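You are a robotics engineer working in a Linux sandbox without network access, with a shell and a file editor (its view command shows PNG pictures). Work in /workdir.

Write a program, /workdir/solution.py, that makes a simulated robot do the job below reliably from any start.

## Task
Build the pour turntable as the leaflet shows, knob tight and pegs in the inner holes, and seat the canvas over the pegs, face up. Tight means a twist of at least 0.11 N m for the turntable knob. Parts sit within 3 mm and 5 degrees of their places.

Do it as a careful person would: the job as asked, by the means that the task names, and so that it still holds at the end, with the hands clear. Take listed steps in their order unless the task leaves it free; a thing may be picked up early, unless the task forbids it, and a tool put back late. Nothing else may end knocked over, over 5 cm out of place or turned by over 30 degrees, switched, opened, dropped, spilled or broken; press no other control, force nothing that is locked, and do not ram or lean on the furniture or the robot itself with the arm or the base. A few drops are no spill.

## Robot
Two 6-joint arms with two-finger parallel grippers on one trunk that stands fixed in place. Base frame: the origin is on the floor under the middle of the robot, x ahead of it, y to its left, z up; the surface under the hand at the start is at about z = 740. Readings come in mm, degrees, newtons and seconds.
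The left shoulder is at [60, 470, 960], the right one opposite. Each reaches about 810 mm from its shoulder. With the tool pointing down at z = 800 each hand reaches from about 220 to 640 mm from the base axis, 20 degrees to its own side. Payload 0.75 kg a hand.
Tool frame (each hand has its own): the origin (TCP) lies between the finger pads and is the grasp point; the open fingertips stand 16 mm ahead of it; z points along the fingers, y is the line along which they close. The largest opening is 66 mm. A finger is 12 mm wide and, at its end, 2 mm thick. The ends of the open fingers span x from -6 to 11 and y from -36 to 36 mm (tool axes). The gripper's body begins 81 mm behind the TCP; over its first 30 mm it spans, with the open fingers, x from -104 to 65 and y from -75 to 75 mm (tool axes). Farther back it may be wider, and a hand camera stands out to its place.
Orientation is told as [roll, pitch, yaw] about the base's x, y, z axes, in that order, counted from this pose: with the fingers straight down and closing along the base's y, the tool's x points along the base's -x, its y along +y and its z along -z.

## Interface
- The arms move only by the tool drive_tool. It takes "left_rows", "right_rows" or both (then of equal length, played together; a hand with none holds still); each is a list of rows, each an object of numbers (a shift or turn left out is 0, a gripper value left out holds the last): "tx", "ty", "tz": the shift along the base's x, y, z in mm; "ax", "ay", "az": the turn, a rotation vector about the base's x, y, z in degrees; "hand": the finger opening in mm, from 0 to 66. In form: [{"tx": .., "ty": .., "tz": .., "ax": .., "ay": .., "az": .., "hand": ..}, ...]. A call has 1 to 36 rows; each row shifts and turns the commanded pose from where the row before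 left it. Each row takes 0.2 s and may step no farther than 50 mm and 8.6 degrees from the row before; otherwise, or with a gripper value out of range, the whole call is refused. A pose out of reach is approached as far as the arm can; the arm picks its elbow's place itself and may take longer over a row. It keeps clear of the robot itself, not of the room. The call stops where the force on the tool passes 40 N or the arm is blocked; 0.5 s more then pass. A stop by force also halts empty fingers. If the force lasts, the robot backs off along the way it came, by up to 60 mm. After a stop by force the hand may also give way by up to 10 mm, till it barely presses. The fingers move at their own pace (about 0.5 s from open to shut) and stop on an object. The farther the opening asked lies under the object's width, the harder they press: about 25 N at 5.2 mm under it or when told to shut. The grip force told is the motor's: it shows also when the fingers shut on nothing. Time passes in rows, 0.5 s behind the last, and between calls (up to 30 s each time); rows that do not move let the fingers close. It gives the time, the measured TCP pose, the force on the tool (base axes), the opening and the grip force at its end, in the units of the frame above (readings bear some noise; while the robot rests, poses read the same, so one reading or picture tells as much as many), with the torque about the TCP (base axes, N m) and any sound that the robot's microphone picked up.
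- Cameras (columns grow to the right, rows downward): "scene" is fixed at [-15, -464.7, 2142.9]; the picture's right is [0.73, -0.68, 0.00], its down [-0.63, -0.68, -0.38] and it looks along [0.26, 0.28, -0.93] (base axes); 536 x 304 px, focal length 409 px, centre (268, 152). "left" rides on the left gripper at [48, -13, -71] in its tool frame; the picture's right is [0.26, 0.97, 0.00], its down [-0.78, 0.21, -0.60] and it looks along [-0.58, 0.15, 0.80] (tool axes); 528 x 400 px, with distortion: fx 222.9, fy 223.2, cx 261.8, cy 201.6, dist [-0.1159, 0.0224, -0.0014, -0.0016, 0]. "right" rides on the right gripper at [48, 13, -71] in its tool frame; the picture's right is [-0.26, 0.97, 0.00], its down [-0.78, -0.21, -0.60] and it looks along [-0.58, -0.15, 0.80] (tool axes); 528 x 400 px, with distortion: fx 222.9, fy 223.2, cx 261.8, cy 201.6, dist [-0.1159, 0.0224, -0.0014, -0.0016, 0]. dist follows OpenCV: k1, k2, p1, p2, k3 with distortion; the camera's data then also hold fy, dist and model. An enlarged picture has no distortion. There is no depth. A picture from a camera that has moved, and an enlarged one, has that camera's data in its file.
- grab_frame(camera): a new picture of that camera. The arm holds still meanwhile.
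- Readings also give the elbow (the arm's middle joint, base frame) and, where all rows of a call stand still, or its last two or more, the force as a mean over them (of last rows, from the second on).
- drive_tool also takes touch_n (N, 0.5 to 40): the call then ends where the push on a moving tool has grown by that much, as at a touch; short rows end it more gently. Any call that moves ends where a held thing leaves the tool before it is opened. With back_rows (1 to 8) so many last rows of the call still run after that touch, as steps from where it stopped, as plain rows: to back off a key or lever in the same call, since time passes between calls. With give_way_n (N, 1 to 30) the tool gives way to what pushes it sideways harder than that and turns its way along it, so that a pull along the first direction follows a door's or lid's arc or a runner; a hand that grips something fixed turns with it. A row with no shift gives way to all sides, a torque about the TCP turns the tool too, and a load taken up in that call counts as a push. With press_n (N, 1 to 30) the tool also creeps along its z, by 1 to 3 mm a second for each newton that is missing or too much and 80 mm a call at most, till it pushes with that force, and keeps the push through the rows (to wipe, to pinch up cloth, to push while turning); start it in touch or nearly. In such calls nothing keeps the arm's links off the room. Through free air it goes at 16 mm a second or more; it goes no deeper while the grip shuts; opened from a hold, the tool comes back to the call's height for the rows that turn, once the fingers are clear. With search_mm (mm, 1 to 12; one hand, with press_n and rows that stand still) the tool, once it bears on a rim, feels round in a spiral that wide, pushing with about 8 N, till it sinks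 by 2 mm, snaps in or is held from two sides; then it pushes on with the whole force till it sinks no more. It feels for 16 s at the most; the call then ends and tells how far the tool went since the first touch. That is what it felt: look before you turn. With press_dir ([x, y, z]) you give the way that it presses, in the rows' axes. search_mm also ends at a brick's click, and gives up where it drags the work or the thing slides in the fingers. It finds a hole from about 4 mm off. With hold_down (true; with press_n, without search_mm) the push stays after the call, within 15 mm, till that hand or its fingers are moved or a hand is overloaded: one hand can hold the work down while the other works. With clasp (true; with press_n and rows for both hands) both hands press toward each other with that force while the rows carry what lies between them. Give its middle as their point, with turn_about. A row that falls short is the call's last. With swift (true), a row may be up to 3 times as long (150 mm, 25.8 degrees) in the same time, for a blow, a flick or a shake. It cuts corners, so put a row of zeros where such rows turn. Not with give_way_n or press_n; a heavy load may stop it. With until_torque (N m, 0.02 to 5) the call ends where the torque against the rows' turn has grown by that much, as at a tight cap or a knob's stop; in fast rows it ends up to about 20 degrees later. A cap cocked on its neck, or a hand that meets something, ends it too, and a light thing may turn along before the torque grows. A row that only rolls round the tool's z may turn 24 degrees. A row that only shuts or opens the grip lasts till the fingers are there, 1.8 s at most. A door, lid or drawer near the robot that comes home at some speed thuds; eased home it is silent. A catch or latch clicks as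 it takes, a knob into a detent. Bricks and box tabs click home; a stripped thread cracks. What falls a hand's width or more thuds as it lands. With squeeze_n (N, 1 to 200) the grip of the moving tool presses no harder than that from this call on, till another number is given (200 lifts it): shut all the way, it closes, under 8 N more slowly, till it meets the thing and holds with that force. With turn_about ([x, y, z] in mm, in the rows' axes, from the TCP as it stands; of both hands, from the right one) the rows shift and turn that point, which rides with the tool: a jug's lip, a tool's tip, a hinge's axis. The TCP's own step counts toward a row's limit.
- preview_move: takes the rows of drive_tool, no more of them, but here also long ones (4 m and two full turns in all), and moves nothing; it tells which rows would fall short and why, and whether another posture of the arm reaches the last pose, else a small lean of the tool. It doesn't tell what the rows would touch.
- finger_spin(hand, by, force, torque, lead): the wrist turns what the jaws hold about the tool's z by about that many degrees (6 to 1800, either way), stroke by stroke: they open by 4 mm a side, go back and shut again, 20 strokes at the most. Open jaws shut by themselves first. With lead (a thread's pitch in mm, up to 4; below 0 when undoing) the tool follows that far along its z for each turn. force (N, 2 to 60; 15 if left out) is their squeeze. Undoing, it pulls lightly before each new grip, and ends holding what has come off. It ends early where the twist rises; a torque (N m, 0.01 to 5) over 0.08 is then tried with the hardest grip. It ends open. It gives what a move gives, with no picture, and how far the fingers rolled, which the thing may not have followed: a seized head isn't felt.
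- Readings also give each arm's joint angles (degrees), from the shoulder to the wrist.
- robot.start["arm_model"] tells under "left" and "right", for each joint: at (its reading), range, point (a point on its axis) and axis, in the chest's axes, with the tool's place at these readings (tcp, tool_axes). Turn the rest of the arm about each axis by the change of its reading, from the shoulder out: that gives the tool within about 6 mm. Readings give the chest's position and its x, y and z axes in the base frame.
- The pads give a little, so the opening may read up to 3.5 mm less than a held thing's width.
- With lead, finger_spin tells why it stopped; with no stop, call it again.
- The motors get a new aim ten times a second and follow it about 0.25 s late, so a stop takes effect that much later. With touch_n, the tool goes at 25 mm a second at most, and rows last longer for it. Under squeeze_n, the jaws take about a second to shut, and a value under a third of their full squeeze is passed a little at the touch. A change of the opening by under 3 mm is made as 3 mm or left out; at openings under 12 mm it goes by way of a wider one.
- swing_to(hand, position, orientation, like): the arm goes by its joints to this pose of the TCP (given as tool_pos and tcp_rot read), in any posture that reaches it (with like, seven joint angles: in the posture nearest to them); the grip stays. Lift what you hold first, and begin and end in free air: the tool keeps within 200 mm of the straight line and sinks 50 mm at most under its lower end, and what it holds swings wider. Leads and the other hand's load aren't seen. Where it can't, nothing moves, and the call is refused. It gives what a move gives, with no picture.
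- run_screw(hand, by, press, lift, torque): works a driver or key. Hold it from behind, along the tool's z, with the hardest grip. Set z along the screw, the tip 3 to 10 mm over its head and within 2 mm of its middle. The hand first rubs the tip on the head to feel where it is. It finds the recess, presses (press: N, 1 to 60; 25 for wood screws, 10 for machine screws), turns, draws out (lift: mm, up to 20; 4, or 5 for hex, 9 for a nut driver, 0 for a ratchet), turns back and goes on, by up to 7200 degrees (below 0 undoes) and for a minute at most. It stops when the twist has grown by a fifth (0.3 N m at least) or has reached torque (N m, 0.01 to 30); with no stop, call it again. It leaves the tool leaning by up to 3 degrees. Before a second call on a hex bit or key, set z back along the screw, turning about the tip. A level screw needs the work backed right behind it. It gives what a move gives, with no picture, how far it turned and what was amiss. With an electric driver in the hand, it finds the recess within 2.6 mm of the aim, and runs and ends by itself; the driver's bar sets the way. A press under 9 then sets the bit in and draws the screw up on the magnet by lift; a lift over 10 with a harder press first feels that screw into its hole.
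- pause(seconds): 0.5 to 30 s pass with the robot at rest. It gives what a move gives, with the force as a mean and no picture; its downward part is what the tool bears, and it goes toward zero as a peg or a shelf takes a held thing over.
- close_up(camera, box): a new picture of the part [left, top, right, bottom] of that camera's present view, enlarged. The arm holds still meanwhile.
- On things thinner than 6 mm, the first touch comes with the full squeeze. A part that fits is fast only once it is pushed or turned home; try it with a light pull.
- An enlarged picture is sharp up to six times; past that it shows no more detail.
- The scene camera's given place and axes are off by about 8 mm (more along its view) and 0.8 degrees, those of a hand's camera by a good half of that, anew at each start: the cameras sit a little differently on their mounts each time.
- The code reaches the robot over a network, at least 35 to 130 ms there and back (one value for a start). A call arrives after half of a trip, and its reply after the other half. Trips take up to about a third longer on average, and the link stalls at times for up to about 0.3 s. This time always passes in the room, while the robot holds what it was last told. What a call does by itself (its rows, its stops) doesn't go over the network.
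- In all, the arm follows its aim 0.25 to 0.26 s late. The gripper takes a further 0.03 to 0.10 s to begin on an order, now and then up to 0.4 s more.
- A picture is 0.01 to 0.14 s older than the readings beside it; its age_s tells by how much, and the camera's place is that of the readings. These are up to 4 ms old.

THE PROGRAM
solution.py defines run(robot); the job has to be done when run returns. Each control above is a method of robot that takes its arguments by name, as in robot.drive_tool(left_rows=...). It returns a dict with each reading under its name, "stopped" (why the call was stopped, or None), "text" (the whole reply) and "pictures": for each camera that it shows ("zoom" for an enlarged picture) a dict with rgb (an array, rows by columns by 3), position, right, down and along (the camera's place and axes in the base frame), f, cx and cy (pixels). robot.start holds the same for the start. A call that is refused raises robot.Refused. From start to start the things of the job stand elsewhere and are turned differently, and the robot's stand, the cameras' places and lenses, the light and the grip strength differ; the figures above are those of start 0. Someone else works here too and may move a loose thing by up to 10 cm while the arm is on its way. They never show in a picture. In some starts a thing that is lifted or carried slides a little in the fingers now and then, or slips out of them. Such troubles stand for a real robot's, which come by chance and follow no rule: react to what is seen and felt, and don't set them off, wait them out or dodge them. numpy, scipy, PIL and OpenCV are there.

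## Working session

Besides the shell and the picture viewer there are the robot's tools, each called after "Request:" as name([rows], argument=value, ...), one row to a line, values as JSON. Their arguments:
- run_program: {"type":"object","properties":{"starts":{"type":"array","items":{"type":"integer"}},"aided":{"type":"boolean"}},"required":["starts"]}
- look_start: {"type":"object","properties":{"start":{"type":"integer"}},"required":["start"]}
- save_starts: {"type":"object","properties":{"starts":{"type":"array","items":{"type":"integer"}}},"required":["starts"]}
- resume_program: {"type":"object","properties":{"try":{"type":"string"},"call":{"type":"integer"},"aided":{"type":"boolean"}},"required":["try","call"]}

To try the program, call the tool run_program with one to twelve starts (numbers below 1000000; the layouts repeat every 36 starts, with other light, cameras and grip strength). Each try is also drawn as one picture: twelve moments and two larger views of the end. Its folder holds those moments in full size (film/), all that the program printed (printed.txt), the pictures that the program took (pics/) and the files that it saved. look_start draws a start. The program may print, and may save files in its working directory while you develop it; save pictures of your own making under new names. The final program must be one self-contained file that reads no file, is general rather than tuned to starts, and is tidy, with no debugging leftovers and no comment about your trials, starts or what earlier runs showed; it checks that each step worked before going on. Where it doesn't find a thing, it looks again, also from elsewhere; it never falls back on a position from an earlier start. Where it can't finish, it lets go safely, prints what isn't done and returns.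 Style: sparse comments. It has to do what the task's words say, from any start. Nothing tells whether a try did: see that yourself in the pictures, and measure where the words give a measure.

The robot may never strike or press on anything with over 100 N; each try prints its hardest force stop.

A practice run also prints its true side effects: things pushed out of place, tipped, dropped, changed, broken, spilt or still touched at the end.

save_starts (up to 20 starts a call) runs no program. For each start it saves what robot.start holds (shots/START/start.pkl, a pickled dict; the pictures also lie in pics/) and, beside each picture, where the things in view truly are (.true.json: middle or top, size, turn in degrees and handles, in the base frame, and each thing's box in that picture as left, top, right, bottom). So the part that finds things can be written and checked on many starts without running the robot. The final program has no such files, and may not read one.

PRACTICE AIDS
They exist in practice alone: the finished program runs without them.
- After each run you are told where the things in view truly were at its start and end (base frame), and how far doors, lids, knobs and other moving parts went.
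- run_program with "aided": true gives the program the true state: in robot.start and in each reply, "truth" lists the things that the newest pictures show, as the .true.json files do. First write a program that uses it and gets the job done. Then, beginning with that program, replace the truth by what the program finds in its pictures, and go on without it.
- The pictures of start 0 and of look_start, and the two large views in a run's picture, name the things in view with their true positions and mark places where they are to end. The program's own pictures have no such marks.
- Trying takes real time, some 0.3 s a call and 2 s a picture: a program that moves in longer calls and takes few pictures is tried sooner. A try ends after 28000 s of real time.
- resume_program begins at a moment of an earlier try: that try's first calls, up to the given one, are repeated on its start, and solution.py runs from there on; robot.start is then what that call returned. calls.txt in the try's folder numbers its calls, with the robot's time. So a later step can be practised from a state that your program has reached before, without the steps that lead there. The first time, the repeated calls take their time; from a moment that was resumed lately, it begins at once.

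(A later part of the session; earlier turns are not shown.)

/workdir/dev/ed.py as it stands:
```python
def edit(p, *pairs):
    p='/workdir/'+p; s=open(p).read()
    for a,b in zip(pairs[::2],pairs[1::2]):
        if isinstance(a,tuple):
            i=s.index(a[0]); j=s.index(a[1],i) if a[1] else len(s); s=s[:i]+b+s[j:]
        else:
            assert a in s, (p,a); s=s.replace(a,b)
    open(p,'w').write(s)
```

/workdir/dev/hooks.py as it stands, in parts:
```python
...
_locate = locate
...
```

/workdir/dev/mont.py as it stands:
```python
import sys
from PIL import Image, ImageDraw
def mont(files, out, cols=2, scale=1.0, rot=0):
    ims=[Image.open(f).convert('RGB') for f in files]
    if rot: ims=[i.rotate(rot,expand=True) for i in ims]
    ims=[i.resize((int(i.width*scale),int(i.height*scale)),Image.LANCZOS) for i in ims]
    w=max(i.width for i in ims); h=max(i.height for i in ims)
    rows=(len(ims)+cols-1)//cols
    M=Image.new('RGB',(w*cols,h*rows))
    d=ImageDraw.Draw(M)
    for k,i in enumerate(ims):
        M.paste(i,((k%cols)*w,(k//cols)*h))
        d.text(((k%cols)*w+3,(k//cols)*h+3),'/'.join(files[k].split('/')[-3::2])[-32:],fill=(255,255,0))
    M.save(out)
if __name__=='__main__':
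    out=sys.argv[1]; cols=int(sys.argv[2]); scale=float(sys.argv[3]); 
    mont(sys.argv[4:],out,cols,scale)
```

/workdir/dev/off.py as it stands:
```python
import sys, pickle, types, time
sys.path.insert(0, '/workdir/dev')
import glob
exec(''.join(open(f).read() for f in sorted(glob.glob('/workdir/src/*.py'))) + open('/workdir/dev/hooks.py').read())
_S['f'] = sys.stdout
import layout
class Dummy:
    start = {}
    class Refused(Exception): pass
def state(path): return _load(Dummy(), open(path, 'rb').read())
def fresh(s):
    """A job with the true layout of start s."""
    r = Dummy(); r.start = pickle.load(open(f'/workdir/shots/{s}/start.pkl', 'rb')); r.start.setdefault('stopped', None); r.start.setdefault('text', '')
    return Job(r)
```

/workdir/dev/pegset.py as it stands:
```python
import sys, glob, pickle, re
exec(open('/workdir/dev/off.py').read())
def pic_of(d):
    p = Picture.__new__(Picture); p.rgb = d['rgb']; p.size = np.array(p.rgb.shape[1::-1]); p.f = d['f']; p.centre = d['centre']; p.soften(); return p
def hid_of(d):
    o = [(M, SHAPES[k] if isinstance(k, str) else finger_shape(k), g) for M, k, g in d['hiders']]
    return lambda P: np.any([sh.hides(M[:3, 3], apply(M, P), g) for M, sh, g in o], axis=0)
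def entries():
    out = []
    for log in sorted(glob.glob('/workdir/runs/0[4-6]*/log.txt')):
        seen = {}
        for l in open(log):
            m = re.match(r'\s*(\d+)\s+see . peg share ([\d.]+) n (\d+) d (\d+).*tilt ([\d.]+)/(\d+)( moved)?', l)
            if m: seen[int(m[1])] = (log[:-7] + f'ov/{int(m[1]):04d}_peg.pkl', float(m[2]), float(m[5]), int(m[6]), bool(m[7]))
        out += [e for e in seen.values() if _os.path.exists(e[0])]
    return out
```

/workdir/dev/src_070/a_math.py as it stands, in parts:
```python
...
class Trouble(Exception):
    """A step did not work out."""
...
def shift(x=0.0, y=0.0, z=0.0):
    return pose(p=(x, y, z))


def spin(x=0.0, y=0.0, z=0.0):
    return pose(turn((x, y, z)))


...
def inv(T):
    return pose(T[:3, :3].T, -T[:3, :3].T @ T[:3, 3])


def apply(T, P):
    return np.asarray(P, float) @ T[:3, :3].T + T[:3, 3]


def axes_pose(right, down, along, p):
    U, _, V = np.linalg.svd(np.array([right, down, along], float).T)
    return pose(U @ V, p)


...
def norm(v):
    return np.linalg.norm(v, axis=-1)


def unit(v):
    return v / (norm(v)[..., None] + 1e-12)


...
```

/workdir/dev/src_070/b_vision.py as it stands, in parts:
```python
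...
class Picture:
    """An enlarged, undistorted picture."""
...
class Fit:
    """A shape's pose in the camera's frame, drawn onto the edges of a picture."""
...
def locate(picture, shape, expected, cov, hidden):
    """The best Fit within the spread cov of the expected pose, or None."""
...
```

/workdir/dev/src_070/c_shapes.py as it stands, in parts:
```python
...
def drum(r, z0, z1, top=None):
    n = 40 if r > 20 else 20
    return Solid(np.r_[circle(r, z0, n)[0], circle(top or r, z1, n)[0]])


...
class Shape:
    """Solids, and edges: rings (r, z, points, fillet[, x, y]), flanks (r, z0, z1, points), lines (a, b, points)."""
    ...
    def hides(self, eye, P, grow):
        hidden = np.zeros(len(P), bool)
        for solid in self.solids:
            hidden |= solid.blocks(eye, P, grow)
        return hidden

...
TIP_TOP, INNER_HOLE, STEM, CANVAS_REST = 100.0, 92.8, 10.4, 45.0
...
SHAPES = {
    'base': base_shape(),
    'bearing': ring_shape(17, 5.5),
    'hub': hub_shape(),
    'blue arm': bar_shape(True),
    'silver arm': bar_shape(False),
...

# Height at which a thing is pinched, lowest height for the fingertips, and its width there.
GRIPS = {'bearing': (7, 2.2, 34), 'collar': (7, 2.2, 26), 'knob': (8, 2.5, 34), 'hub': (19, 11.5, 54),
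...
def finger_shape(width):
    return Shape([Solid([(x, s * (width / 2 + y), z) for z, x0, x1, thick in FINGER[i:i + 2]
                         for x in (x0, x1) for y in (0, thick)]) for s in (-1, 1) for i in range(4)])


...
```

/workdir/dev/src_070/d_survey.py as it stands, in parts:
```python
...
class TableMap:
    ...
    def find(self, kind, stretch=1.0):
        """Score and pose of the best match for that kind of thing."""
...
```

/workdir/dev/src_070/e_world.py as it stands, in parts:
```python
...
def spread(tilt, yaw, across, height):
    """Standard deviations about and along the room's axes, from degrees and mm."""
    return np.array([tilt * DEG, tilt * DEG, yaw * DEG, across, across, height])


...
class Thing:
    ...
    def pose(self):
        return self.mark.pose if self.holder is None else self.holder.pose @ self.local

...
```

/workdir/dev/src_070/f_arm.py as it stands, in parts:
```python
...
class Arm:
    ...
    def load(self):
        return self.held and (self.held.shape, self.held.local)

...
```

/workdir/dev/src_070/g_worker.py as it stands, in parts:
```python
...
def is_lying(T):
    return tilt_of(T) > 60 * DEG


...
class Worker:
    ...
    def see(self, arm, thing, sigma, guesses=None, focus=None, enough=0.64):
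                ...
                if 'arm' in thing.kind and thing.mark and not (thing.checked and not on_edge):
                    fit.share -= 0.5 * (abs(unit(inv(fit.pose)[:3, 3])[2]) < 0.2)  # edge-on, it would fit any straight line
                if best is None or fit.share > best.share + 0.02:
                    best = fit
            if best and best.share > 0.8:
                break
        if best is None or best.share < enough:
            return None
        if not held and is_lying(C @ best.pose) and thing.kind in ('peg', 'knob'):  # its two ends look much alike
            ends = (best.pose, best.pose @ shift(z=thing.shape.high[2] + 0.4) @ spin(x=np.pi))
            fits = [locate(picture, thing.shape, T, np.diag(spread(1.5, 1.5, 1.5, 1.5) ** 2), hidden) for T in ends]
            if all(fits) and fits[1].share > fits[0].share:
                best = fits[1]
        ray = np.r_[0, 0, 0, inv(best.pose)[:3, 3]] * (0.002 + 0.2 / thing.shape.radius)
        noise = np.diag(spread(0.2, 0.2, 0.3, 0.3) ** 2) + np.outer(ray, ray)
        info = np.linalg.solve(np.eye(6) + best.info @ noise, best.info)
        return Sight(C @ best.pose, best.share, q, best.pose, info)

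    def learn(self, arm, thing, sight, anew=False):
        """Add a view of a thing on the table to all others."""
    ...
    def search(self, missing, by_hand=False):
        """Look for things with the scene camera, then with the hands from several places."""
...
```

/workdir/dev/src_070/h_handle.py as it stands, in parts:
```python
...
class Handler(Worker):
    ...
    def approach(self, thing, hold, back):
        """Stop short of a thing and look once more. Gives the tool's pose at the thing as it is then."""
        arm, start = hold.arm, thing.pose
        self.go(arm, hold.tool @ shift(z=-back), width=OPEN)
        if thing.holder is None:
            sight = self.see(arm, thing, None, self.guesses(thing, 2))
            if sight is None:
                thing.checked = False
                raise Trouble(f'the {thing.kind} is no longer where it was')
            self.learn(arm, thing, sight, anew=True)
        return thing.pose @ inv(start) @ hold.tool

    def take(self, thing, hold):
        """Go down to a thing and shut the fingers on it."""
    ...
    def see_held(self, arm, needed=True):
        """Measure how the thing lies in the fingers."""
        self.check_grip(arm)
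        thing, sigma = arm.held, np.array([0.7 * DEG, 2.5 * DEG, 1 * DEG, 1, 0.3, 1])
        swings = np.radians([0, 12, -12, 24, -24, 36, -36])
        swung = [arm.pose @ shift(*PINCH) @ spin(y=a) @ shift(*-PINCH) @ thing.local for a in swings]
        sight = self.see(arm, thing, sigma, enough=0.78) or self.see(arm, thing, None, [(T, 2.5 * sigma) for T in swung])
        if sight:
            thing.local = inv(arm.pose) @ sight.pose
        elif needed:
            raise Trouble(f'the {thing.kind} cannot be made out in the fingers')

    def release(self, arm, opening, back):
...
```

```bash
cd /workdir && cat > dev/t72.py <<'E'
exec(open('/workdir/dev/pegset.py').read())
E = entries()
ENDS = Shape([drum(11.5, STEM, 33.9), drum(4, 0.5, 40.9), drum(4, 40.9, 43.4, 1.5), drum(2.8, -0.6, 0.5, 4)],
             [(10.7, 33.6, 24, 0.8), (11.5, STEM, 24, 0), (4, 40.9, 30, 0), (1.5, 43.4, 20, 0), (4, 0.5, 30, 0), (2.8, -0.6, 20, 0)],
             [(11.5, 13, 31, 5), (4, 35, 40, 3), (4, 1, 5, 4)])
FLIP = shift(z=44.8) @ spin(x=np.pi)
def margin(p, T, hid):
    prior = np.diag(spread(1, 1, 0.7, 0.7) ** -2.0)
    f = [Fit(p, ENDS, A, A, prior, hid, 6) for A in (T, T @ FLIP)]
    return f[0].share, f[1].share, f[0].count, f[1].count
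if __name__ == '__main__':
    res = []
    for e in [e for e in E if e[2] > 60] + [e for e in E if e[2] <= 60][::3]:
        d = pickle.load(open(e[0], 'rb')); T = d['pose']
        if T is None or not d.get('hiders'): continue
        t = time.time(); m = margin(pic_of(d), T, hid_of(d))
        res.append((e, m, unit(inv(T)[:3, 3] - (0, 0, 22))[2], norm(T[:3, 3])))
    pickle.dump(res, open('/workdir/dev/t72.pkl', 'wb')); print(time.time() - t)
    for name, sel in (('lying table', lambda e: e[2] > 60 and not e[4]), ('lying held', lambda e: e[2] > 60 and e[4]), ('up table', lambda e: e[2] <= 60 and not e[4]), ('up held', lambda e: e[2] <= 60 and e[4])):
        r = sorted([x for x in res if sel(x[0])], key=lambda x: x[1][0] - x[1][1]); v = np.array([x[1][0] - x[1][1] for x in r])
        print(name, len(r), (100 * np.percentile(v, [0, 1, 5, 25, 50, 75, 100])).round())
        for x in r[:8]: print('   ', x[0][0][14:], x[0][1], np.round(x[1], 2).tolist(), round(x[2], 2), round(x[3]))
E
time python3 dev/t72.py 2>&1 | grep -v Warn
```

```text
0.03554892539978027
lying table 137 [-25. -16.  17.  24.  28.  33.  42.]
    045_start87/ov/0725_peg.pkl 0.9 [0.65, 0.89, 101.0, 102.0] -0.68 124
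    061_start170/ov/0695_peg.pkl 0.94 [0.72, 0.94, 99.0, 105.0] -0.63 128
    050_start42/ov/1152_peg.pkl 0.83 [0.79, 0.82, 22.0, 24.0] 0.08 169
    048_start82/ov/0140_peg.pkl 0.76 [0.57, 0.59, 73.0, 68.0] 0.08 158
    050_start42/ov/1218_peg.pkl 0.81 [0.62, 0.6, 102.0, 92.0] 0.07 177
    050_start42/ov/1168_peg.pkl 0.77 [0.69, 0.58, 64.0, 71.0] 0.23 185
    045_start38/ov/0690_peg.pkl 0.9 [0.84, 0.7, 91.0, 100.0] 0.76 149
    053_start146/ov/0578_peg.pkl 0.93 [0.93, 0.75, 122.0, 116.0] -0.28 167
lying held 91 [10. 14. 17. 30. 35. 40. 62.]
    061_start60/ov/0733_peg.pkl 0.94 [0.91, 0.81, 70.0, 73.0] -0.13 90
    061_start60/ov/0730_peg.pkl 0.98 [0.98, 0.84, 70.0, 73.0] -0.13 90
    059_start60/ov/0855_peg.pkl 0.97 [0.98, 0.83, 70.0, 72.0] -0.13 89
    059_start60/ov/0857_peg.pkl 0.96 [0.95, 0.8, 70.0, 72.0] -0.13 89
    061_start168/ov/0883_peg.pkl 0.89 [0.91, 0.74, 70.0, 72.0] -0.15 96
    061_start168/ov/0881_peg.pkl 0.97 [0.98, 0.79, 70.0, 71.0] -0.15 96
    059_start69/ov/0810_peg.pkl 0.94 [0.92, 0.73, 76.0, 68.0] 0.14 96
    059_start60/ov/0891_peg.pkl 0.87 [0.87, 0.66, 77.0, 84.0] 0.97 115
up table 347 [ 9. 13. 18. 24. 30. 33. 50.]
    068_start1053/ov/0841_peg.pkl 0.67 [0.62, 0.53, 80.0, 91.0] 0.34 142
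    068_start1012/ov/0901_peg.pkl 0.86 [0.7, 0.6, 92.0, 104.0] 0.85 181
    069_start184/ov/0740_peg.pkl 0.87 [0.76, 0.64, 102.0, 102.0] 0.73 176
    068_start1077/ov/0678_peg.pkl 0.89 [0.83, 0.71, 80.0, 90.0] 0.28 138
    059_start67/ov/0644_peg.pkl 0.9 [0.85, 0.72, 97.0, 102.0] 0.73 166
    045_start56/ov/0547_peg.pkl 0.83 [0.79, 0.64, 84.0, 85.0] 1.0 168
    050_start42/ov/1323_peg.pkl 0.85 [0.64, 0.49, 92.0, 103.0] 0.95 164
    050_start126/ov/0768_peg.pkl 0.94 [0.88, 0.73, 92.0, 104.0] 0.88 226
up held 330 [-67.  11.  18.  25.  31.  39.  62.]
    057_start25/ov/0950_peg.pkl 0.81 [0.0, 0.67, 0.0, 23.0] 0.23 106
    050_start42/ov/0683_peg.pkl 0.91 [0.91, 0.82, 42.0, 33.0] 0.58 117
    050_start121/ov/0894_peg.pkl 0.88 [0.85, 0.75, 78.0, 75.0] 0.66 100
    059_start70/ov/0544_peg.pkl 0.92 [0.9, 0.78, 63.0, 64.0] 0.81 109
    069_start184/ov/0611_peg.pkl 0.93 [0.85, 0.74, 70.0, 66.0] 0.8 125
    050_start126/ov/0678_peg.pkl 0.9 [0.91, 0.77, 81.0, 74.0] 0.61 99
    059_start65/ov/0612_peg.pkl 0.94 [0.89, 0.74, 71.0, 78.0] 0.86 109
    045_start58/ov/0572_peg.pkl 0.89 [0.89, 0.73, 73.0, 80.0] 0.7 112
real	0m32.242s
user	0m26.576s
sys	0m0.439s
```

```bash
cd /workdir && python3 dev/mont.py dev/m.png 3 0.55 runs/045_start87/ov/0725_peg.jpg runs/061_start170/ov/0695_peg.jpg runs/050_start42/ov/1152_peg.jpg runs/048_start82/ov/0140_peg.jpg runs/050_start42/ov/1218_peg.jpg runs/057_start25/ov/0950_peg.jpg; grep -E "^ (69[0-9]|7[0-2][0-9]) " runs/061_start170/log.txt | cut -c1-170 | head; grep -E "^ (72[0-9]|7[3-5][0-9]) " runs/045_start87/log.txt | cut -c1-170 | head -12
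```

```text
 690   inspect peg
 693    see l peg share 0.93 n 107 d 169 off 0.8 err [-10.3   1.4   0.1] tilt 90.5/90
 693    learn peg [380.7 530.1 751.4] err [-11.8   2.1  -0.7] tilt 90.1/90
 693   plan peg left cost 5.4 lean 18 open 41 q [  -4.   23.  127.   28.   33. -124.] -> [523. -42. 809.] q [ -35.   58.   68. -106.   40.  -58.]
 695   see l peg share 0.94 n 107 d 128 off 0.4 err [-8.7  0.8 -0.7] tilt 90.3/90
 695   learn peg [385.1 484.8 751.5] err [-7.4  0.8 -0.6] tilt 90.3/90
 698   TEXT ['left hand out of reach, approached as far as the arm can: row 26 (row 26: joint 6 at its end (1 is at the shoulder); short by 11.0 mm and 3.0 degrees)']
 701   TEXT ['left hand out of reach, approached as far as the arm can: row 1 (row 1: joint 6 at its end (1 is at the shoulder); short by 4.0 mm and 7.0 degrees)']
 702   TEXT ['left hand out of reach, approached as far as the arm can: row 1 (row 1: joint 6 at its end (1 is at the shoulder); short by 3.0 mm and 7.0 degrees)']
 703   TEXT ['left hand out of reach, approached as far as the arm can: row 1 (row 1: joint 6 at its end (1 is at the shoulder); short by 4.0 mm and 7.0 degrees)']
 721    see r blue arm share 0.85 n 200 d 245 off 2.3 err [-1.  -0.8 -0. ] yaw 0.8 tilt 0.5/0
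 721   plan peg left cost 2.8 lean 26 open 41 q [ -15.   50.   73.   20.   74. -141.] -> [413.   9. 809.] q [ -40.   39.  101. -108.   39.  -41.]
 725   see l peg share 0.90 n 107 d 124 off 0.1 err [-4.7  1.2  1.1] tilt 89.3/90
 725   learn peg [528.9 400.7 751.5] err [-5.6  2.   0.4] tilt 90.2/90
 727   TEXT ['left hand out of reach, approached as far as the arm can: row 29 (row 29: joint 6 at its end (1 is at the shoulder); short by 11.0 mm and 2.0 degrees)']
 731   TEXT ['left hand out of reach, approached as far as the arm can: row 1 (row 1: joint 6 at its end (1 is at the shoulder); short by 5.0 mm and 8.0 degrees)']
 732   TEXT ['left hand out of reach, approached as far as the arm can: row 1 (row 1: joint 6 at its end (1 is at the shoulder); short by 5.0 mm and 8.0 degrees)']
 733   TEXT ['left hand out of reach, approached as far as the arm can: row 1 (row 1: joint 6 at its end (1 is at the shoulder); short by 5.0 mm and 7.0 degrees)']
 734   TEXT ['left hand out of reach, approached as far as the arm can: row 1 (row 1: joint 6 at its end (1 is at the shoulder); short by 5.0 mm and 7.0 degrees)']
 735   TEXT ['left hand out of reach, approached as far as the arm can: row 1 (row 1: joint 6 at its end (1 is at the shoulder); short by 5.0 mm and 7.0 degrees)']
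 736   TEXT ['left hand out of reach, approached as far as the arm can: row 1 (row 1: joint 6 at its end (1 is at the shoulder); short by 5.0 mm and 7.0 degrees)']
 737   TEXT ['left hand out of reach, approached as far as the arm can: row 1 (row 1: joint 6 at its end (1 is at the shoulder); short by 5.0 mm and 7.0 degrees)']
```

View /workdir/dev/m.png

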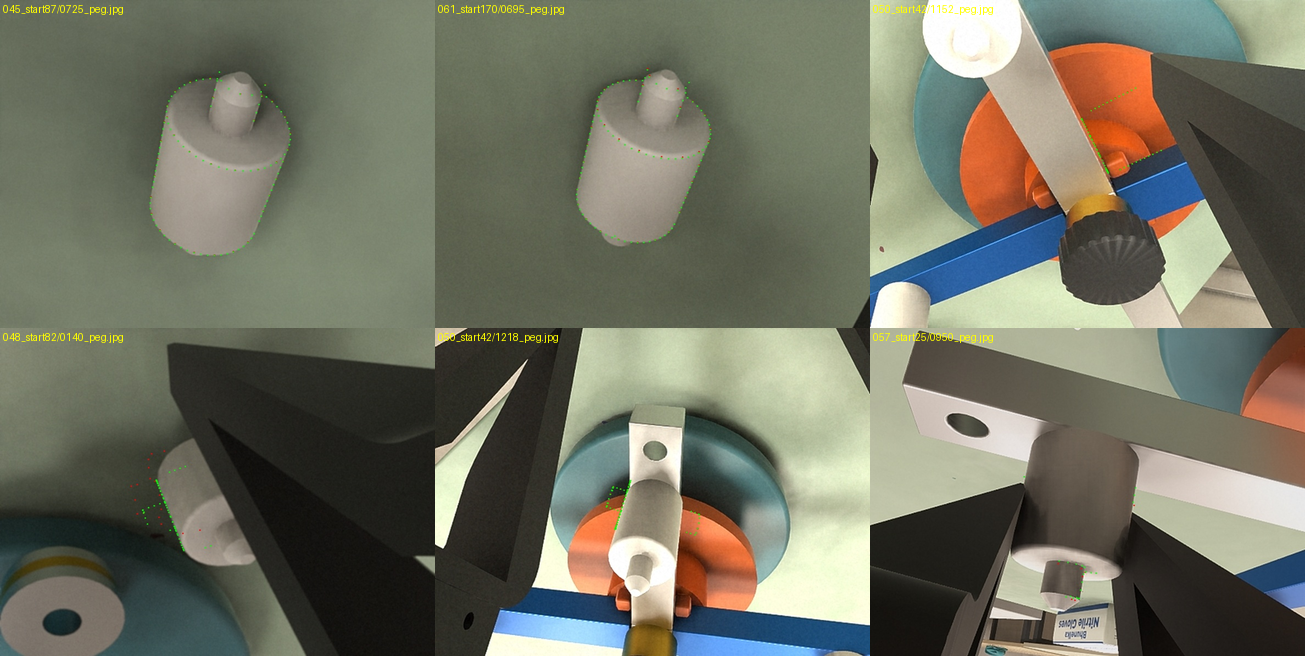

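```bash
cd /workdir && python3 - <<'E'
exec(open('/workdir/dev/ed.py').read())
edit('src/c_shapes.py', """# Height at which a thing is pinched,""", """# A peg with its two ends in full detail: the pin is pointed, the stem is blunt.
PEG_ENDS = Shape([drum(11.5, STEM, 33.9), drum(4, 0.5, 40.9), drum(4, 40.9, 43.4, 1.5), drum(2.8, -0.6, 0.5, 4)],
                 rings=[(10.7, 33.6, 24, 0.8), (11.5, STEM, 24, 0), (4, 40.9, 30, 0), (1.5, 43.4, 20, 0), (4, 0.5, 30, 0),
                        (2.8, -0.6, 20, 0)],
                 flanks=[(11.5, 13, 31, 5), (4, 35, 40, 3), (4, 1, 5, 4)])

# Height at which a thing is pinched,""")
edit('src/g_worker.py', """        if not held and is_lying(C @ best.pose) and thing.kind in ('peg', 'knob'):  # its two ends look much alike
            ends = (best.pose, best.pose @ shift(z=thing.shape.high[2] + 0.4) @ spin(x=np.pi))
            fits = [locate(picture, thing.shape, T, np.diag(spread(1.5, 1.5, 1.5, 1.5) ** 2), hidden) for T in ends]
            if all(fits) and fits[1].share > fits[0].share:
                best = fits[1]
""", """        if thing.kind == 'peg' or thing.kind == 'knob' and not held and is_lying(C @ best.pose):  # its ends look much alike
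            shape, length, lead = (PEG_ENDS, 44.8, 0.05) if thing.kind == 'peg' else (thing.shape, 14.4, 0)
            ends = (best.pose, best.pose @ shift(z=length) @ spin(x=np.pi))
            fits = [locate(picture, shape, T, np.diag(spread(1.2, 1.2, 1.2, 1.2) ** 2), hidden) for T in ends]
            if all(fits) and fits[1].count > 40 and fits[1].share > fits[0].share + lead:
                best = fits[1]
""")
edit('src/h_handle.py', """            self.learn(arm, thing, sight, anew=True)
        return""", """            self.learn(arm, thing, sight, anew=True)
            if thing.pose[:3, 2] @ start[:3, 2] < 0:
                raise Trouble(f'the {thing.kind} lies the other way round')
        return""", """        if sight:
            thing.local = inv(arm.pose) @ sight.pose
        elif needed:""", """        if sight:
            before, thing.local = thing.local, inv(arm.pose) @ sight.pose
            if needed and thing.local[:3, 2] @ before[:3, 2] < 0:
                raise Trouble(f'the {thing.kind} is the wrong way round in the fingers')
        elif needed:""")
E
sed -i 's/^    f = \[Fit(p, ENDS, A, A, prior, hid, 6) for A in (T, T @ FLIP)\]/    f = [_locate(p, PEG_ENDS, A, np.diag(spread(1.2, 1.2, 1.2, 1.2) ** 2), hid) for A in (T, T @ FLIP)]\n    if not all(f) or f[1].count <= 40: return 9, 0, 0, 0/' dev/t72.py && time python3 dev/t72.py 2>&1 | grep -v Warn | grep -v "^    0.*\[9, 0" | awk '/^[lu]/{n=0} n++<5'; grep -c "has not taken the thread" runs/*/printed.txt | grep -v ":0"; grep -l "twist" runs/*/log.txt | wc -l
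```

```text
0.25745058059692383
lying table 137 [-31. -23.  17.  23.  26.  29. 900.]
    061_start170/ov/0695_peg.pkl 0.94 [0.64, 0.95, 102.0, 105.0] -0.63 128
    045_start87/ov/0725_peg.pkl 0.9 [0.61, 0.9, 101.0, 102.0] -0.68 124
    048_start82/ov/0140_peg.pkl 0.76 [0.49, 0.62, 66.0, 67.0] 0.08 158
    050_start42/ov/1218_peg.pkl 0.81 [0.61, 0.66, 102.0, 85.0] 0.07 177
lying held 91 [ 7.  8. 16. 22. 28. 32. 49.]
    059_start69/ov/0807_peg.pkl 0.9 [0.91, 0.85, 74.0, 68.0] 0.14 96
    061_start60/ov/0733_peg.pkl 0.94 [0.91, 0.83, 70.0, 73.0] -0.13 90
    061_start60/ov/0730_peg.pkl 0.98 [0.98, 0.84, 70.0, 73.0] -0.13 90
    053_start166/ov/0845_peg.pkl 0.86 [0.85, 0.7, 69.0, 74.0] 0.78 113
up table 347 [ 9. 13. 17. 23. 27. 30. 45.]
    068_start1012/ov/0901_peg.pkl 0.86 [0.7, 0.6, 92.0, 104.0] 0.85 181
    068_start1053/ov/0841_peg.pkl 0.67 [0.67, 0.57, 80.0, 91.0] 0.34 142
    069_start184/ov/0740_peg.pkl 0.87 [0.76, 0.65, 102.0, 102.0] 0.73 176
    068_start1077/ov/0678_peg.pkl 0.89 [0.85, 0.72, 80.0, 90.0] 0.28 138
up held 330 [ -3.   8.  15.  20.  23.  27. 900.]
    061_start170/ov/0837_peg.pkl 0.88 [0.75, 0.77, 95.0, 85.0] -0.3 88
    053_start160/ov/0736_peg.pkl 0.87 [0.79, 0.78, 51.0, 57.0] 0.32 106
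    050_start121/ov/0894_peg.pkl 0.88 [0.85, 0.79, 78.0, 75.0] 0.66 100
    053_start160/ov/0805_peg.pkl 0.84 [0.79, 0.72, 57.0, 58.0] 0.28 106
runs/070_start206/printed.txt:1
114
real	2m42.700s
user	2m38.894s
sys	0m1.711s
```

```bash
cd /workdir && cat src/f_arm.py
```

```text
# ---------------------------------------------------------------- an arm

DOWN = np.diag([-1.0, 1.0, -1.0])
OPEN = 66
# How far the shoulder's command has to lead, per N m, when it sinks and when it rises.
LAG = (-0.05 * DEG, -0.33 * DEG)


class Arm:
    """Poses given to and told by an arm are true ones; q are its joint angles as they read."""

    # Joint offsets, sag per N m, and the camera's turn and shift on its mount.
    sigma = np.r_[np.full(6, 1.5 * DEG), np.array([0.001, 0.12, 0.4, 0.7, 0.7, 0.3]) * DEG, [0.5 * DEG] * 3, 4, 4, 7]

    def __init__(self, robot, name):
        self.robot, self.name, self.side = robot, name, 1 if name == 'left' else -1
        s = self.side
        self.shoulder = np.array([60.0, 470 * s, 960])
        self.mount = axes_pose((0.256 * s, 0.967, 0), (-0.776, 0.2055 * s, -0.597), (-0.5765, 0.1528 * s, 0.8028),
                               (48, -12.7 * s, -70.8))
        self.lens = robot.start['pictures'][name]
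        self.errors, self.drag = np.zeros(18), 2.0
        self.held, self.grip, self.opening, self.source = None, 0.0, OPEN, None
        self.rising = self.stays = self.adrift = False
        self.note(robot.start)
        self.restart(self.q)
        told = axes_pose(*(self.lens[key] for key in ('right', 'down', 'along', 'position')))
        off = gap(self.mount, inv(self.aim) @ told)
        self.mount = self.mount @ step(off * (np.abs(off) > spread(0.4, 0.4, 1.3, 1.3)))  # less is the readings' noise
        self.park = inverse(self.shoulder, pose(turn((0, 0, -s * 106 * DEG)) @ DOWN, (-6, s * 239, 1020)))

    def note(self, reply):
        get = lambda key: reply[f'{self.name}_{key}']
        told = pose(Rotation.from_euler('xyz', get('tcp_rot'), degrees=True).as_matrix() @ DOWN, get('tool_pos'))
        self.q = inverse(self.shoulder, told)
        self.width, self.stopped = get('width'), reply['stopped']
        self.force, self.torque = np.array(get('ft_force')), np.array(get('ft_torque'))
        if 'commanded pose is now the measured' in reply['text'] or f'{self.name} hand out of reach' in reply['text']:
            self.restart(self.q)
            self.adrift = True  # only a swing tells the commanded pose exactly again
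        return reply

    def restart(self, q):
        """Take q as the commanded posture."""
        self.aim, self.want, self.bias, self.farthest = forward(self.shoulder, q)[0], q, np.zeros(6), q[1]

    def error_at(self, q):
        return self.errors[:6] + self.errors[6:12] * weight_torques(*forward(self.shoulder, q))

    def tool(self, q):
        return forward(self.shoulder, q + self.error_at(q))[0]

    @property
    def pose(self):
        return self.tool(self.q)

    def camera(self, q=None):
        return self.tool(self.q if q is None else q) @ self.mount @ step(self.errors[12:])

    def twists(self, q):
        T, axes, places = forward(self.shoulder, q + self.error_at(q))
        joints = np.c_[axes, np.cross(places, axes)]
        return np.vstack([joints, joints * weight_torques(T, axes, places)[:, None], frame_twists(self.camera(q))])

    def joints(self, T):
        q = inverse(self.shoulder, T)
        return q - self.error_at(q)

    @staticmethod
    def can_take(q):
        return (q > LOW - SPARE).all() and (q < HIGH + 4 * DEG).all()

    def strain(self, q):
        """How awkward a posture is; infinite if the arm cannot take it."""
        if (q < LOW).any() or (q > HIGH).any() or abs(q[4]) < 12 * DEG:
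            return np.inf
        a = q / DEG
        near_ends = np.maximum([(a[1] - 63) / 1.5, (52 - a[2]) / 14, (abs(a[3]) - 152) / 7, (30 - abs(a[4])) / 12], 0)
        return near_ends @ near_ends + (a[3] / 130) ** 2 + (a[5] / 170) ** 4

    def within_reach(self, T):
        """The pose, drawn toward the shoulder if the elbow would be too straight."""
        w = T[:3, 3] - HAND * T[:3, 2] - self.shoulder
        reach = np.sqrt(max(586.0 ** 2 - w[2] ** 2, 1))
        return shift(*(-unit(w[:2]) * max(norm(w[:2]) - reach, 0))) @ T

    def cloud(self, width=None, held=None):
        """Points of the hand and of what it holds (a shape and its pose in the hand), and the room they need."""
        points, room = hand_points(self.side, round(self.width if width is None else width))
        if held is None:
            return points, room
        extra = apply(held[1], held[0].cloud)
        return np.vstack([points, extra]), np.r_[room, np.zeros(len(extra))]

    @property
    def load(self):
        return self.held and (self.held.shape, self.held.local)

    def play(self, path, hand=None, level=False, **options):
        """Run through joint angles, one set a row; the shoulder's command leads by its friction. False if stopped."""
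        if not self.can_take(path[-1]):
            raise Trouble(f'the {self.name} hand cannot reach that far')
        rows, aim = [], self.aim
        for q in path:
            if not level and (q[1] - self.farthest) * (1 if self.rising else -1) > 0.15 * DEG:
                self.rising = not self.rising
            self.farthest = q[1] if level else (min if self.rising else max)(self.farthest, q[1])
            command = q + self.bias
            command[1] += LAG[self.rising] * weight_torques(*forward(self.shoulder, q))[1]
            T = forward(self.shoulder, command)[0]
            rest = lambda: np.r_[T[:3, 3] - aim[:3, 3], rotvec(T[:3, :3] @ aim[:3, :3].T) / DEG]
            for n in range(int(max(norm(rest()[:3]) / 49, norm(rest()[3:]) / 8.3)) + 1, 0, -1):
                move = np.round(rest() / n, 1)  # the robot takes rows in tenths
                aim = pose(turn(move[3:] * DEG) @ aim[:3, :3], aim[:3, 3] + move[:3])
                row = dict(zip(('tx', 'ty', 'tz', 'ax', 'ay', 'az'), move.tolist()))
                rows.append((row if hand is None else dict(row, hand=float(hand)), aim, q))
        for i in range(0, len(rows), 36):
            _, self.aim, self.want = rows[i:i + 36][-1]
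            self.note(self.robot.drive_tool(**{self.name + '_rows': [row[0] for row in rows[i:i + 36]]}, **options))
            if self.stopped:
                return False
        return True

    def glide(self, stops, speed=36.0, **options):
        """Move through postures on straight lines in joint space."""
        path, q = [], self.want
        for goal in stops:
            poses = [forward(self.shoulder, q + (goal - q) * t)[0] for t in (0, 0.5, 1)]
            length = sum(max(norm(g[3:]) / speed, norm(g[:3]) / (speed * 0.22 * DEG)) for g in map(gap, poses, poses[1:]))
            t = np.linspace(0, 1, int(1.4 * length) + 3)[1:]
            path += [q + (goal - q) * s for s in t * t * (3 - 2 * t)]
            q = goal
        self.bias = np.zeros(6)
        return self.play(path + path[-1:], **options)

    def straight(self, T, pace=8.0, **options):
        """Move the tool on a straight line, that many mm a row."""
        A = self.tool(self.want)
        g = gap(A, T)
        n = int(max(norm(g[3:]) / pace, norm(g[:3]) / (pace * 0.4 * DEG))) + 2
        return self.play([self.joints(P) for P in between(A, T, n)[1:]], **options)

    def roll(self, to, pace=8.2, **options):
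        """Turn the last joint alone, that many degrees a row."""
        goal = np.r_[self.want[:5], to]
        n = int(abs(to - self.want[5]) / (pace * DEG)) + 1
        return self.play(list(np.linspace(self.want, goal, n + 1)[1:]), level=True, **options)

    def miss(self, T, point):
        """The turn and the shift that would bring a point of the tool to where it is at pose T."""
        now = self.pose
        return np.r_[rotvec(T[:3, :3] @ now[:3, :3].T), apply(T, point) - apply(now, point)]

    def creep(self, T, point, way=-UP, push=4.0, guided=0.0, pace=2.5):
        """Bring a point of the tool along a way to where it is at pose T, in short steps that make up for its drift.

        Over the last guided mm there is no steering. Gives the distance that is left if something pushes back.
        """
        left = (apply(T, point) - apply(self.tool(self.want), point)) @ way
        e, felt = self.miss(T, point), []
        self.rising = bool(self.joints(T)[1] < self.joints(shift(*(-5 * way)) @ T)[1])
        while (ahead := e[3:] @ way) > 0.6 and left > -15:
            if felt and ahead > guided:
                self.bias = self.bias + max(0.8 - 0.1 * len(felt), 0.35) * self.steer(e - np.r_[0, 0, 0, ahead * way], point, way)
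            left -= np.clip(ahead, 1, pace)
            moved = self.play([self.joints(shift(*(-left * way)) @ T)], level=True)
            e = self.miss(T, point)
            felt.append(-self.force @ way)
            if len(felt) > 4 and ahead > guided:
                self.drag = np.median(felt[:-2])
            if not moved or felt[-1] > (self.drag + push if len(felt) > 4 or ahead < guided else 20):
                break
        if left <= -15:  # the robot has cut rows short
            self.restart(self.q)
            self.adrift = True
        return e[3:] @ way

    def settle(self, T, point):
        """Steer a point of the tool sideways to where it is at pose T."""
        for _ in range(5):
            e = self.miss(T, point) * (1, 1, 1, 1, 1, 0)
            if norm(e[3:]) < 0.8:
                break
            self.bias = self.bias + 0.7 * self.steer(e, point, -UP)
            self.play([self.want], level=True)

    def press(self, point, force):
        self.creep(shift(z=-25) @ self.tool(self.want), point, push=force, guided=100, pace=1.5)

    def ease(self):
        """Take back a downward push."""
        for _ in range(4):
            if self.force[2] > self.drag + 3:
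                self.play([self.joints(shift(z=(self.force[2] - self.drag) / 3) @ self.tool(self.want))], level=True)

    def rub(self, point, sizes):
        """Rub a point that presses down on a rim to and fro in a star. True as soon as it has sunk."""
        home, start = self.want, apply(self.pose, point)
        bearing = np.arctan2(*(start - self.shoulder)[1::-1])
        for k, sign in itertools.product(range(len(sizes)), (1, -1)):
            ease = np.clip((self.force[2] - self.drag - 4) / 3, -0.8, 2)
            home = self.joints(shift(z=ease) @ self.tool(home))
            goal = home + self.steer(np.r_[0, 0, 0, sign * sizes[k] * turn((0, 0, bearing + k * 111 * DEG))[:, 0]], point, 0 * UP)
            self.play(list(np.linspace(self.want, goal, int(2 * sizes[k]) + 1)[1:]), level=True)
            if apply(self.pose, point)[2] < start[2] - 1.3:
                return True
        return False

    def steer(self, e, point, way):
        """A change of the joints that takes out an error, mostly with the waist and wrist, which have the least friction."""
        now, axes, places = forward(self.shoulder, self.q + self.error_at(self.q))
        lever = 60 if self.held and self.held.kind == 'canvas' else 16
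        weight = np.diag([5.0 * lever] * 3 + [5.0] * 3)
        weight[3:, 3:] -= 4.2 * np.outer(way, way)
        free = np.array([1, 0.3, 0.4, 0.5, 1, 1]) * DEG
        J = weight @ np.c_[axes, np.cross(axes, apply(now, point) - places)].T * free
        return free * np.linalg.solve(J.T @ J + np.eye(6), J.T @ weight @ e)

    def fingers(self, width, **options):
        self.note(self.robot.drive_tool(**{self.name + '_rows': [{'hand': float(width)}]}, **options))
        return self.width

    def swing(self, q):
        """Let the robot itself go to a posture."""
        T = forward(self.shoulder, q)[0]
        like = np.insert(q * (-self.side, 1, 1, -self.side, 1, -self.side) / DEG, 2, 0)
        self.note(self.robot.swing_to(hand=self.name, position=T[:3, 3].tolist(), like=like.tolist(),
                                      orientation=Rotation.from_matrix(T[:3, :3] @ DOWN).as_euler('xyz', True).tolist()))
        if not self.stopped:
            self.restart(q)
            self.adrift = False

    def snap(self, points, margin):
        """An enlarged picture of the points, or None if they are out of view, and the joint angles at that time."""
        lens, C = self.lens, apply(inv(self.camera()), points)
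        x = C[:, :2] / np.maximum(C[:, 2:], 1)
        size = np.array(lens['rgb'].shape[1::-1], float)
        r2 = np.minimum((x * x).sum(1, keepdims=True), 3)
        uv = x * (1 + lens['dist'][0] * r2 + lens['dist'][1] * r2 ** 2) * lens['f'] + (lens['cx'], lens['cy'])
        uv = uv[((uv > 0) & (uv < size)).all(1)]
        if len(uv) < 3:
            return None, self.q
        margin = margin * lens['f'] / np.median(C[:, 2]) + 4
        box = size * np.clip(((np.ptp(uv, axis=0) + 2 * margin) / size).max(), 0.17, 1)
        corner = np.clip((uv.min(0) + uv.max(0) - box) / 2, 0, size - box)
        picture = Picture(self.robot.close_up(camera=self.name, box=np.r_[corner, corner + box].tolist())['pictures']['zoom'])
        return picture, inverse(self.shoulder, picture.told @ inv(self.mount))
```

```bash
cd /workdir && python3 - <<'E'
exec(open('/workdir/dev/ed.py').read())
edit('src/g_worker.py', """            fits = [locate(picture, shape, T, np.diag(spread(1.2, 1.2, 1.2, 1.2) ** 2), hidden) for T in ends]
            if all(fits) and fits[1].count > 40 and fits[1].share > fits[0].share + lead:
                best = fits[1]
""", """            kept, other = (Fit(picture, shape, T, T, np.diag(spread(1, 1, 0.7, 0.7) ** -2), hidden, 6) for T in ends)
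            if min(kept.count, other.count) > 40 and other.share > kept.share + lead:
                best = other
""")
import glob,re
rows=[]
for log in sorted(glob.glob('runs/0[5-6]*/log.txt')):
    L=open(log).read().split('\n')
    for i,l in enumerate(L):
        if re.search(r'see r knob.*moved',l) and i+2<len(L) and 'creep' in L[i+1]:
            nxt=next((x for x in L[i+2:i+6] if 'see r knob' in x and 'moved' not in x),None)
            if nxt and 'tilt' in nxt: rows.append((log[5:-8], re.sub(r' +',' ',l[l.find('err'):]), L[i+1].strip()[4:].strip()))
print(len(rows))
import numpy as np
n=[int(re.search(r' n (\d+)',r[2])[1]) for r in rows]; print(np.bincount(n))
h=[float(re.search(r'-> (\S+)',r[2])[1]) for r in rows]; print(np.percentile(h,[0,5,25,50,75,95,100]))
for r in rows[-14:]: print(r[0], r[2][9:])
for r in sorted(rows,key=lambda r:int(re.search(r' n (\d+)',r[2])[1]))[:4]: print(r)
E
python3 - <<'E'
import json
for n in (497,500,502,513): print(n, open(f'/workdir/runs/070_start206/pics/{n}_zoom.json').read())
E
```

```text
109
[ 0  0  0  0  0  1  1  0  1  4 41 52  8  1]
[2.2  2.9  3.5  3.9  4.4  5.36 5.9 ]
068_start1074 3.7 n 11 entry: lat 0.7 0.3 0.5 ang 0.3 F0 2.1 after: maxlat 0.5 maxFxy 1.7 maxF 0.0 end F 2.3 1.8 12.6
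068_start1082 2.6 n 11 entry: lat 1.4 0.6 0.3 ang 0.3 F0 1.2 after: maxlat 0.3 maxFxy 0.7 maxF 0.0 end F 2.7 2.4 8.0
069_start1012 4.3 n 10 entry: lat 0.1 0.8 1.3 ang 0.2 F0 1.6 after: maxlat 1.3 maxFxy 3.7 maxF 0.0 end F 1.4 2.4 10.4
069_start1053 3.2 n 11 entry: lat 0.9 0.7 1.2 ang 0.5 F0 2.3 after: maxlat 1.2 maxFxy 4.3 maxF 0.0 end F 2.3 2.8 10.3
069_start177 4.4 n 10 entry: lat 1.2 1.4 0.5 ang 0.2 F0 1.6 after: maxlat 0.5 maxFxy 5.1 maxF 0.0 end F 1.6 2.6 12.0
069_start178 3.7 n 11 entry: lat 0.8 0.7 0.7 ang 0.2 F0 2.8 after: maxlat 0.7 maxFxy 5.4 maxF 0.0 end F 0.6 7.2 9.5
069_start179 4.6 n 10 entry: lat 0.7 0.7 0.8 ang 0.2 F0 2.1 after: maxlat 0.8 maxFxy 4.9 maxF 0.0 end F 3.0 1.4 8.6
069_start181 3.9 n 11 entry: lat 1.2 1.3 1.4 ang 0.2 F0 1.6 after: maxlat 1.4 maxFxy 9.5 maxF 0.0 end F -0.1 1.6 6.4
069_start182 3.3 n 10 entry: lat 1.2 1.9 1.0 ang 0.4 F0 1.6 after: maxlat 1.0 maxFxy 0.8 maxF 0.0 end F 0.6 0.4 8.5
069_start183 5.1 n 10 entry: lat 1.5 1.6 0.7 ang 0.1 F0 1.8 after: maxlat 0.7 maxFxy 0.6 maxF 0.0 end F 2.4 2.3 8.9
069_start184 4.3 n 9 entry: lat 0.6 0.5 0.1 ang 0.3 F0 1.7 after: maxlat 0.1 maxFxy 3.0 maxF 0.0 end F 1.1 2.4 7.4
069_start186 3.2 n 9 entry: lat 0.6 1.0 0.8 ang 0.5 F0 1.8 after: maxlat 0.8 maxFxy 5.8 maxF 0.0 end F 1.6 1.8 7.8
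069_start187 3.6 n 11 entry: lat 0.4 0.3 0.3 ang 0.2 F0 1.9 after: maxlat 0.3 maxFxy 3.8 maxF 0.0 end F 0.0 2.1 10.4
069_start188 3.6 n 11 entry: lat 0.6 0.9 1.0 ang 0.2 F0 2.2 after: maxlat 1.0 maxFxy 2.3 maxF 0.0 end F 2.3 3.3 9.8
('050_start118', 'err [1.7 2.3 3.3] tilt 5.0/5 moved [-0.1 -4.6 -0. 0.8 0.1 -4.9]', 'creep -> 4.3 n 5 entry: lat 1.4 1.4 1.4 ang 0.7 F0 3.5 after: maxlat 1.4 maxFxy 5.2 maxF 0.0 end F 3.5 8.1 10.1')
('053_start145', 'err [-4.2 -0.1 3.5] tilt 3.3/4 moved [ 1.8 -2.5 -0. 0.4 0.4 -1.7]', 'creep -> 4.3 n 6 entry: lat 1.0 1.0 1.0 ang 0.5 F0 1.6 after: maxlat 1.0 maxFxy 3.2 maxF 0.0 end F 5.9 3.5 6.3')
('068_start1053', 'err [-0.8 1.9 2.8] tilt 0.5/1 moved [ 0.1 0.7 0. -0.4 0.1 0.5]', 'creep -> 3.7 n 8 entry: lat 0.3 0.3 0.7 ang 0.2 F0 1.5 after: maxlat 0.7 maxFxy 13.5 maxF 0.0 end F 1.5 1.5 9.5')
('061_start28', 'err [5.8 1.3 2.7] tilt 0.5/1 moved [ 0.3 0.4 0. -0.2 0.3 -2.3]', 'creep -> 4.7 n 9 entry: lat 1.2 1.7 1.9 ang 0.4 F0 1.5 after: maxlat 1.9 maxFxy 5.6 maxF 0.0 end F 1.8 0.8 12.4')
497 {"position": [579.5, -453.7, 869.0], "right": [0.1403, 0.9899, 0.0161], "down": [0.7902, -0.1218, 0.6005], "along": [0.5964, -0.0716, -0.7995], "f": 779.0, "cx": 209.1, "cy": 278.3, "age_s": 0.023}
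500 {"position": [489.4, -138.0, 951.8], "right": [-0.3139, -0.9493, -0.016], "down": [-0.7684, 0.2441, 0.5916], "along": [-0.5576, 0.1981, -0.8061], "f": 392.7, "cx": 319.5, "cy": 385.8, "age_s": 0.018}
502 {"position": [487.6, -107.9, 947.3], "right": [-0.3226, -0.9465, -0.0066], "down": [-0.7621, 0.2556, 0.5949], "along": [-0.5614, 0.1969, -0.8038], "f": 766.6, "cx": 209.0, "cy": 277.9, "age_s": 0.018}
513 {"position": [492.8, -102.8, 924.4], "right": [-0.1447, -0.9851, -0.0926], "down": [-0.7919, 0.0592, 0.6079], "along": [-0.5933, 0.1613, -0.7886], "f": 691.2, "cx": 218.0, "cy": 265.4, "age_s": 0.034}
```

```bash
cd /workdir && cat > dev/t73.py <<'E'
exec(open('/workdir/dev/off.py').read())
import json
from PIL import Image
def load(path):
    d = json.load(open(path[:-4] + '.json')); d['rgb'] = np.array(Image.open(path).convert('RGB')); return Picture(d)
mount = axes_pose((-0.256, 0.967, 0), (-0.776, -0.2055, -0.597), (-0.5765, -0.1528, 0.8028), (48, 12.7, -70.8))
none = lambda P: np.zeros(len(P), bool)
def fit_at(p, kind, uv, dist, sig=(4, 0.1, 5, 10), R=None):
    ray = unit(np.r_[(np.array(uv) - p.centre) / p.f, 1]); top = p.told @ np.r_[ray * dist, 1]
    T = inv(p.told) @ shift(*top[:2], top[2] - SHAPES[kind].high[2]); cov = np.diag(spread(*sig) ** 2)
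    fs = finger_shape(32); M = mount
    hid = (lambda P: fs.hides(M[:3, 3], apply(M, P), 2)) if kind == 'knob' else none
    best = None
    for s in (0.9, 0.95, 1, 1.05, 1.1):
        f = _locate(p, SHAPES[kind], shift(*T[:3, 3] * (s - 1)) @ T, cov, hid)
        if f and (best is None or f.share > best.share): best = f
    return best
P = '/workdir/runs/070_start206/pics/'
res = {}
for n, kind, uv, dist in ((497, 'knob', (262, 228), 85), (500, 'knob', (347, 358), 85), (502, 'knob', (262, 232), 85), (500, 'collar', (243, 308), 140), (502, 'collar', (222, 68), 130), (513, 'collar', (271, 154), 112)):
    p = load(P + f'{n}_zoom.png'); f = fit_at(p, kind, uv, dist); H = mount @ f.pose; W = p.told @ f.pose
    print(n, kind, f'share {f.share:.2f} n {f.count}', 'in hand', H[:3, 3].round(1), 'axis', (H[:3, 2] * 57.3).round(1), 'world', W[:3, 3].round(1), 'axis', (W[:3, 2] * 57.3).round(1), 'tcp', (p.told @ inv(mount))[:3, 3].round(1))
E
python3 dev/t73.py; for s in 200 201 202 203 204 205 206 207 208 209 210 211; do python3 - <<E
import re
L=[l.split() for l in open('/workdir/runs/070_start$s/calls.txt')]
t=[float(l[1]) for l in L]
for i in range(20,len(L)-4):
    if 7<t[i]-t[i-1]<8 and L[i][3]=='drive_tool' and 7<t[i+2]-t[i+1]<8 and t[i+1]-t[i]<1.6 and L[i+3][3]=='close_up' and L[i-1][3]=='drive_tool':
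        k=i-1
        while L[k][3]=='drive_tool': k-=1
        print($s,i,'steps',i-1-k); break
E
done
```

```text
497 knob share 0.78 n 91 in hand [-4.1  5.3 20.9] axis [  1.5   0.3 -57.3] world [ 632.7 -453.5  777.7] axis [-1.9 -0.8 57.3] tcp [ 629.2 -459.6  798.5]
500 knob share 0.55 n 115 in hand [ 5.7  7.8 31. ] axis [  4.5  -0.2 -57.1] world [ 448.6 -129.2  849.6] axis [ 3.9 -0.9 57.2] tcp [ 443.  -121.5  880.7]
502 knob share 0.74 n 90 in hand [-4.7  5.6 20.5] axis [  5.9  -0.7 -57. ] world [435.8 -96.6 855.8] axis [ 5.7 -0.  57. ] tcp [440.9 -91.5 876.4]
500 collar share 0.77 n 132 in hand [ -3.2 -27.9  65.9] axis [  1.2   0.  -57.3] world [442.3 -92.6 815.2] axis [ 0.6 -0.9 57.3] tcp [ 443.  -121.5  880.7]
502 collar share 0.76 n 118 in hand [-1.4  1.9 61.4] axis [  0.7   0.6 -57.3] world [439.6 -93.  815. ] axis [ 0.4 -1.  57.3] tcp [440.9 -91.5 876.4]
513 collar share 0.89 n 132 in hand [-4.7  8.4 39.3] axis [  1.   -4.5 -57.1] world [439.5 -94.1 814.9] axis [ 0.7 -0.8 57.3] tcp [443.4 -89.  854.8]
200 1456 steps 13
201 411 steps 13
202 400 steps 13
203 500 steps 7
204 482 steps 12
205 418 steps 10
206 466 steps 7
208 546 steps 14
209 395 steps 13
210 485 steps 13
211 449 steps 14
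```

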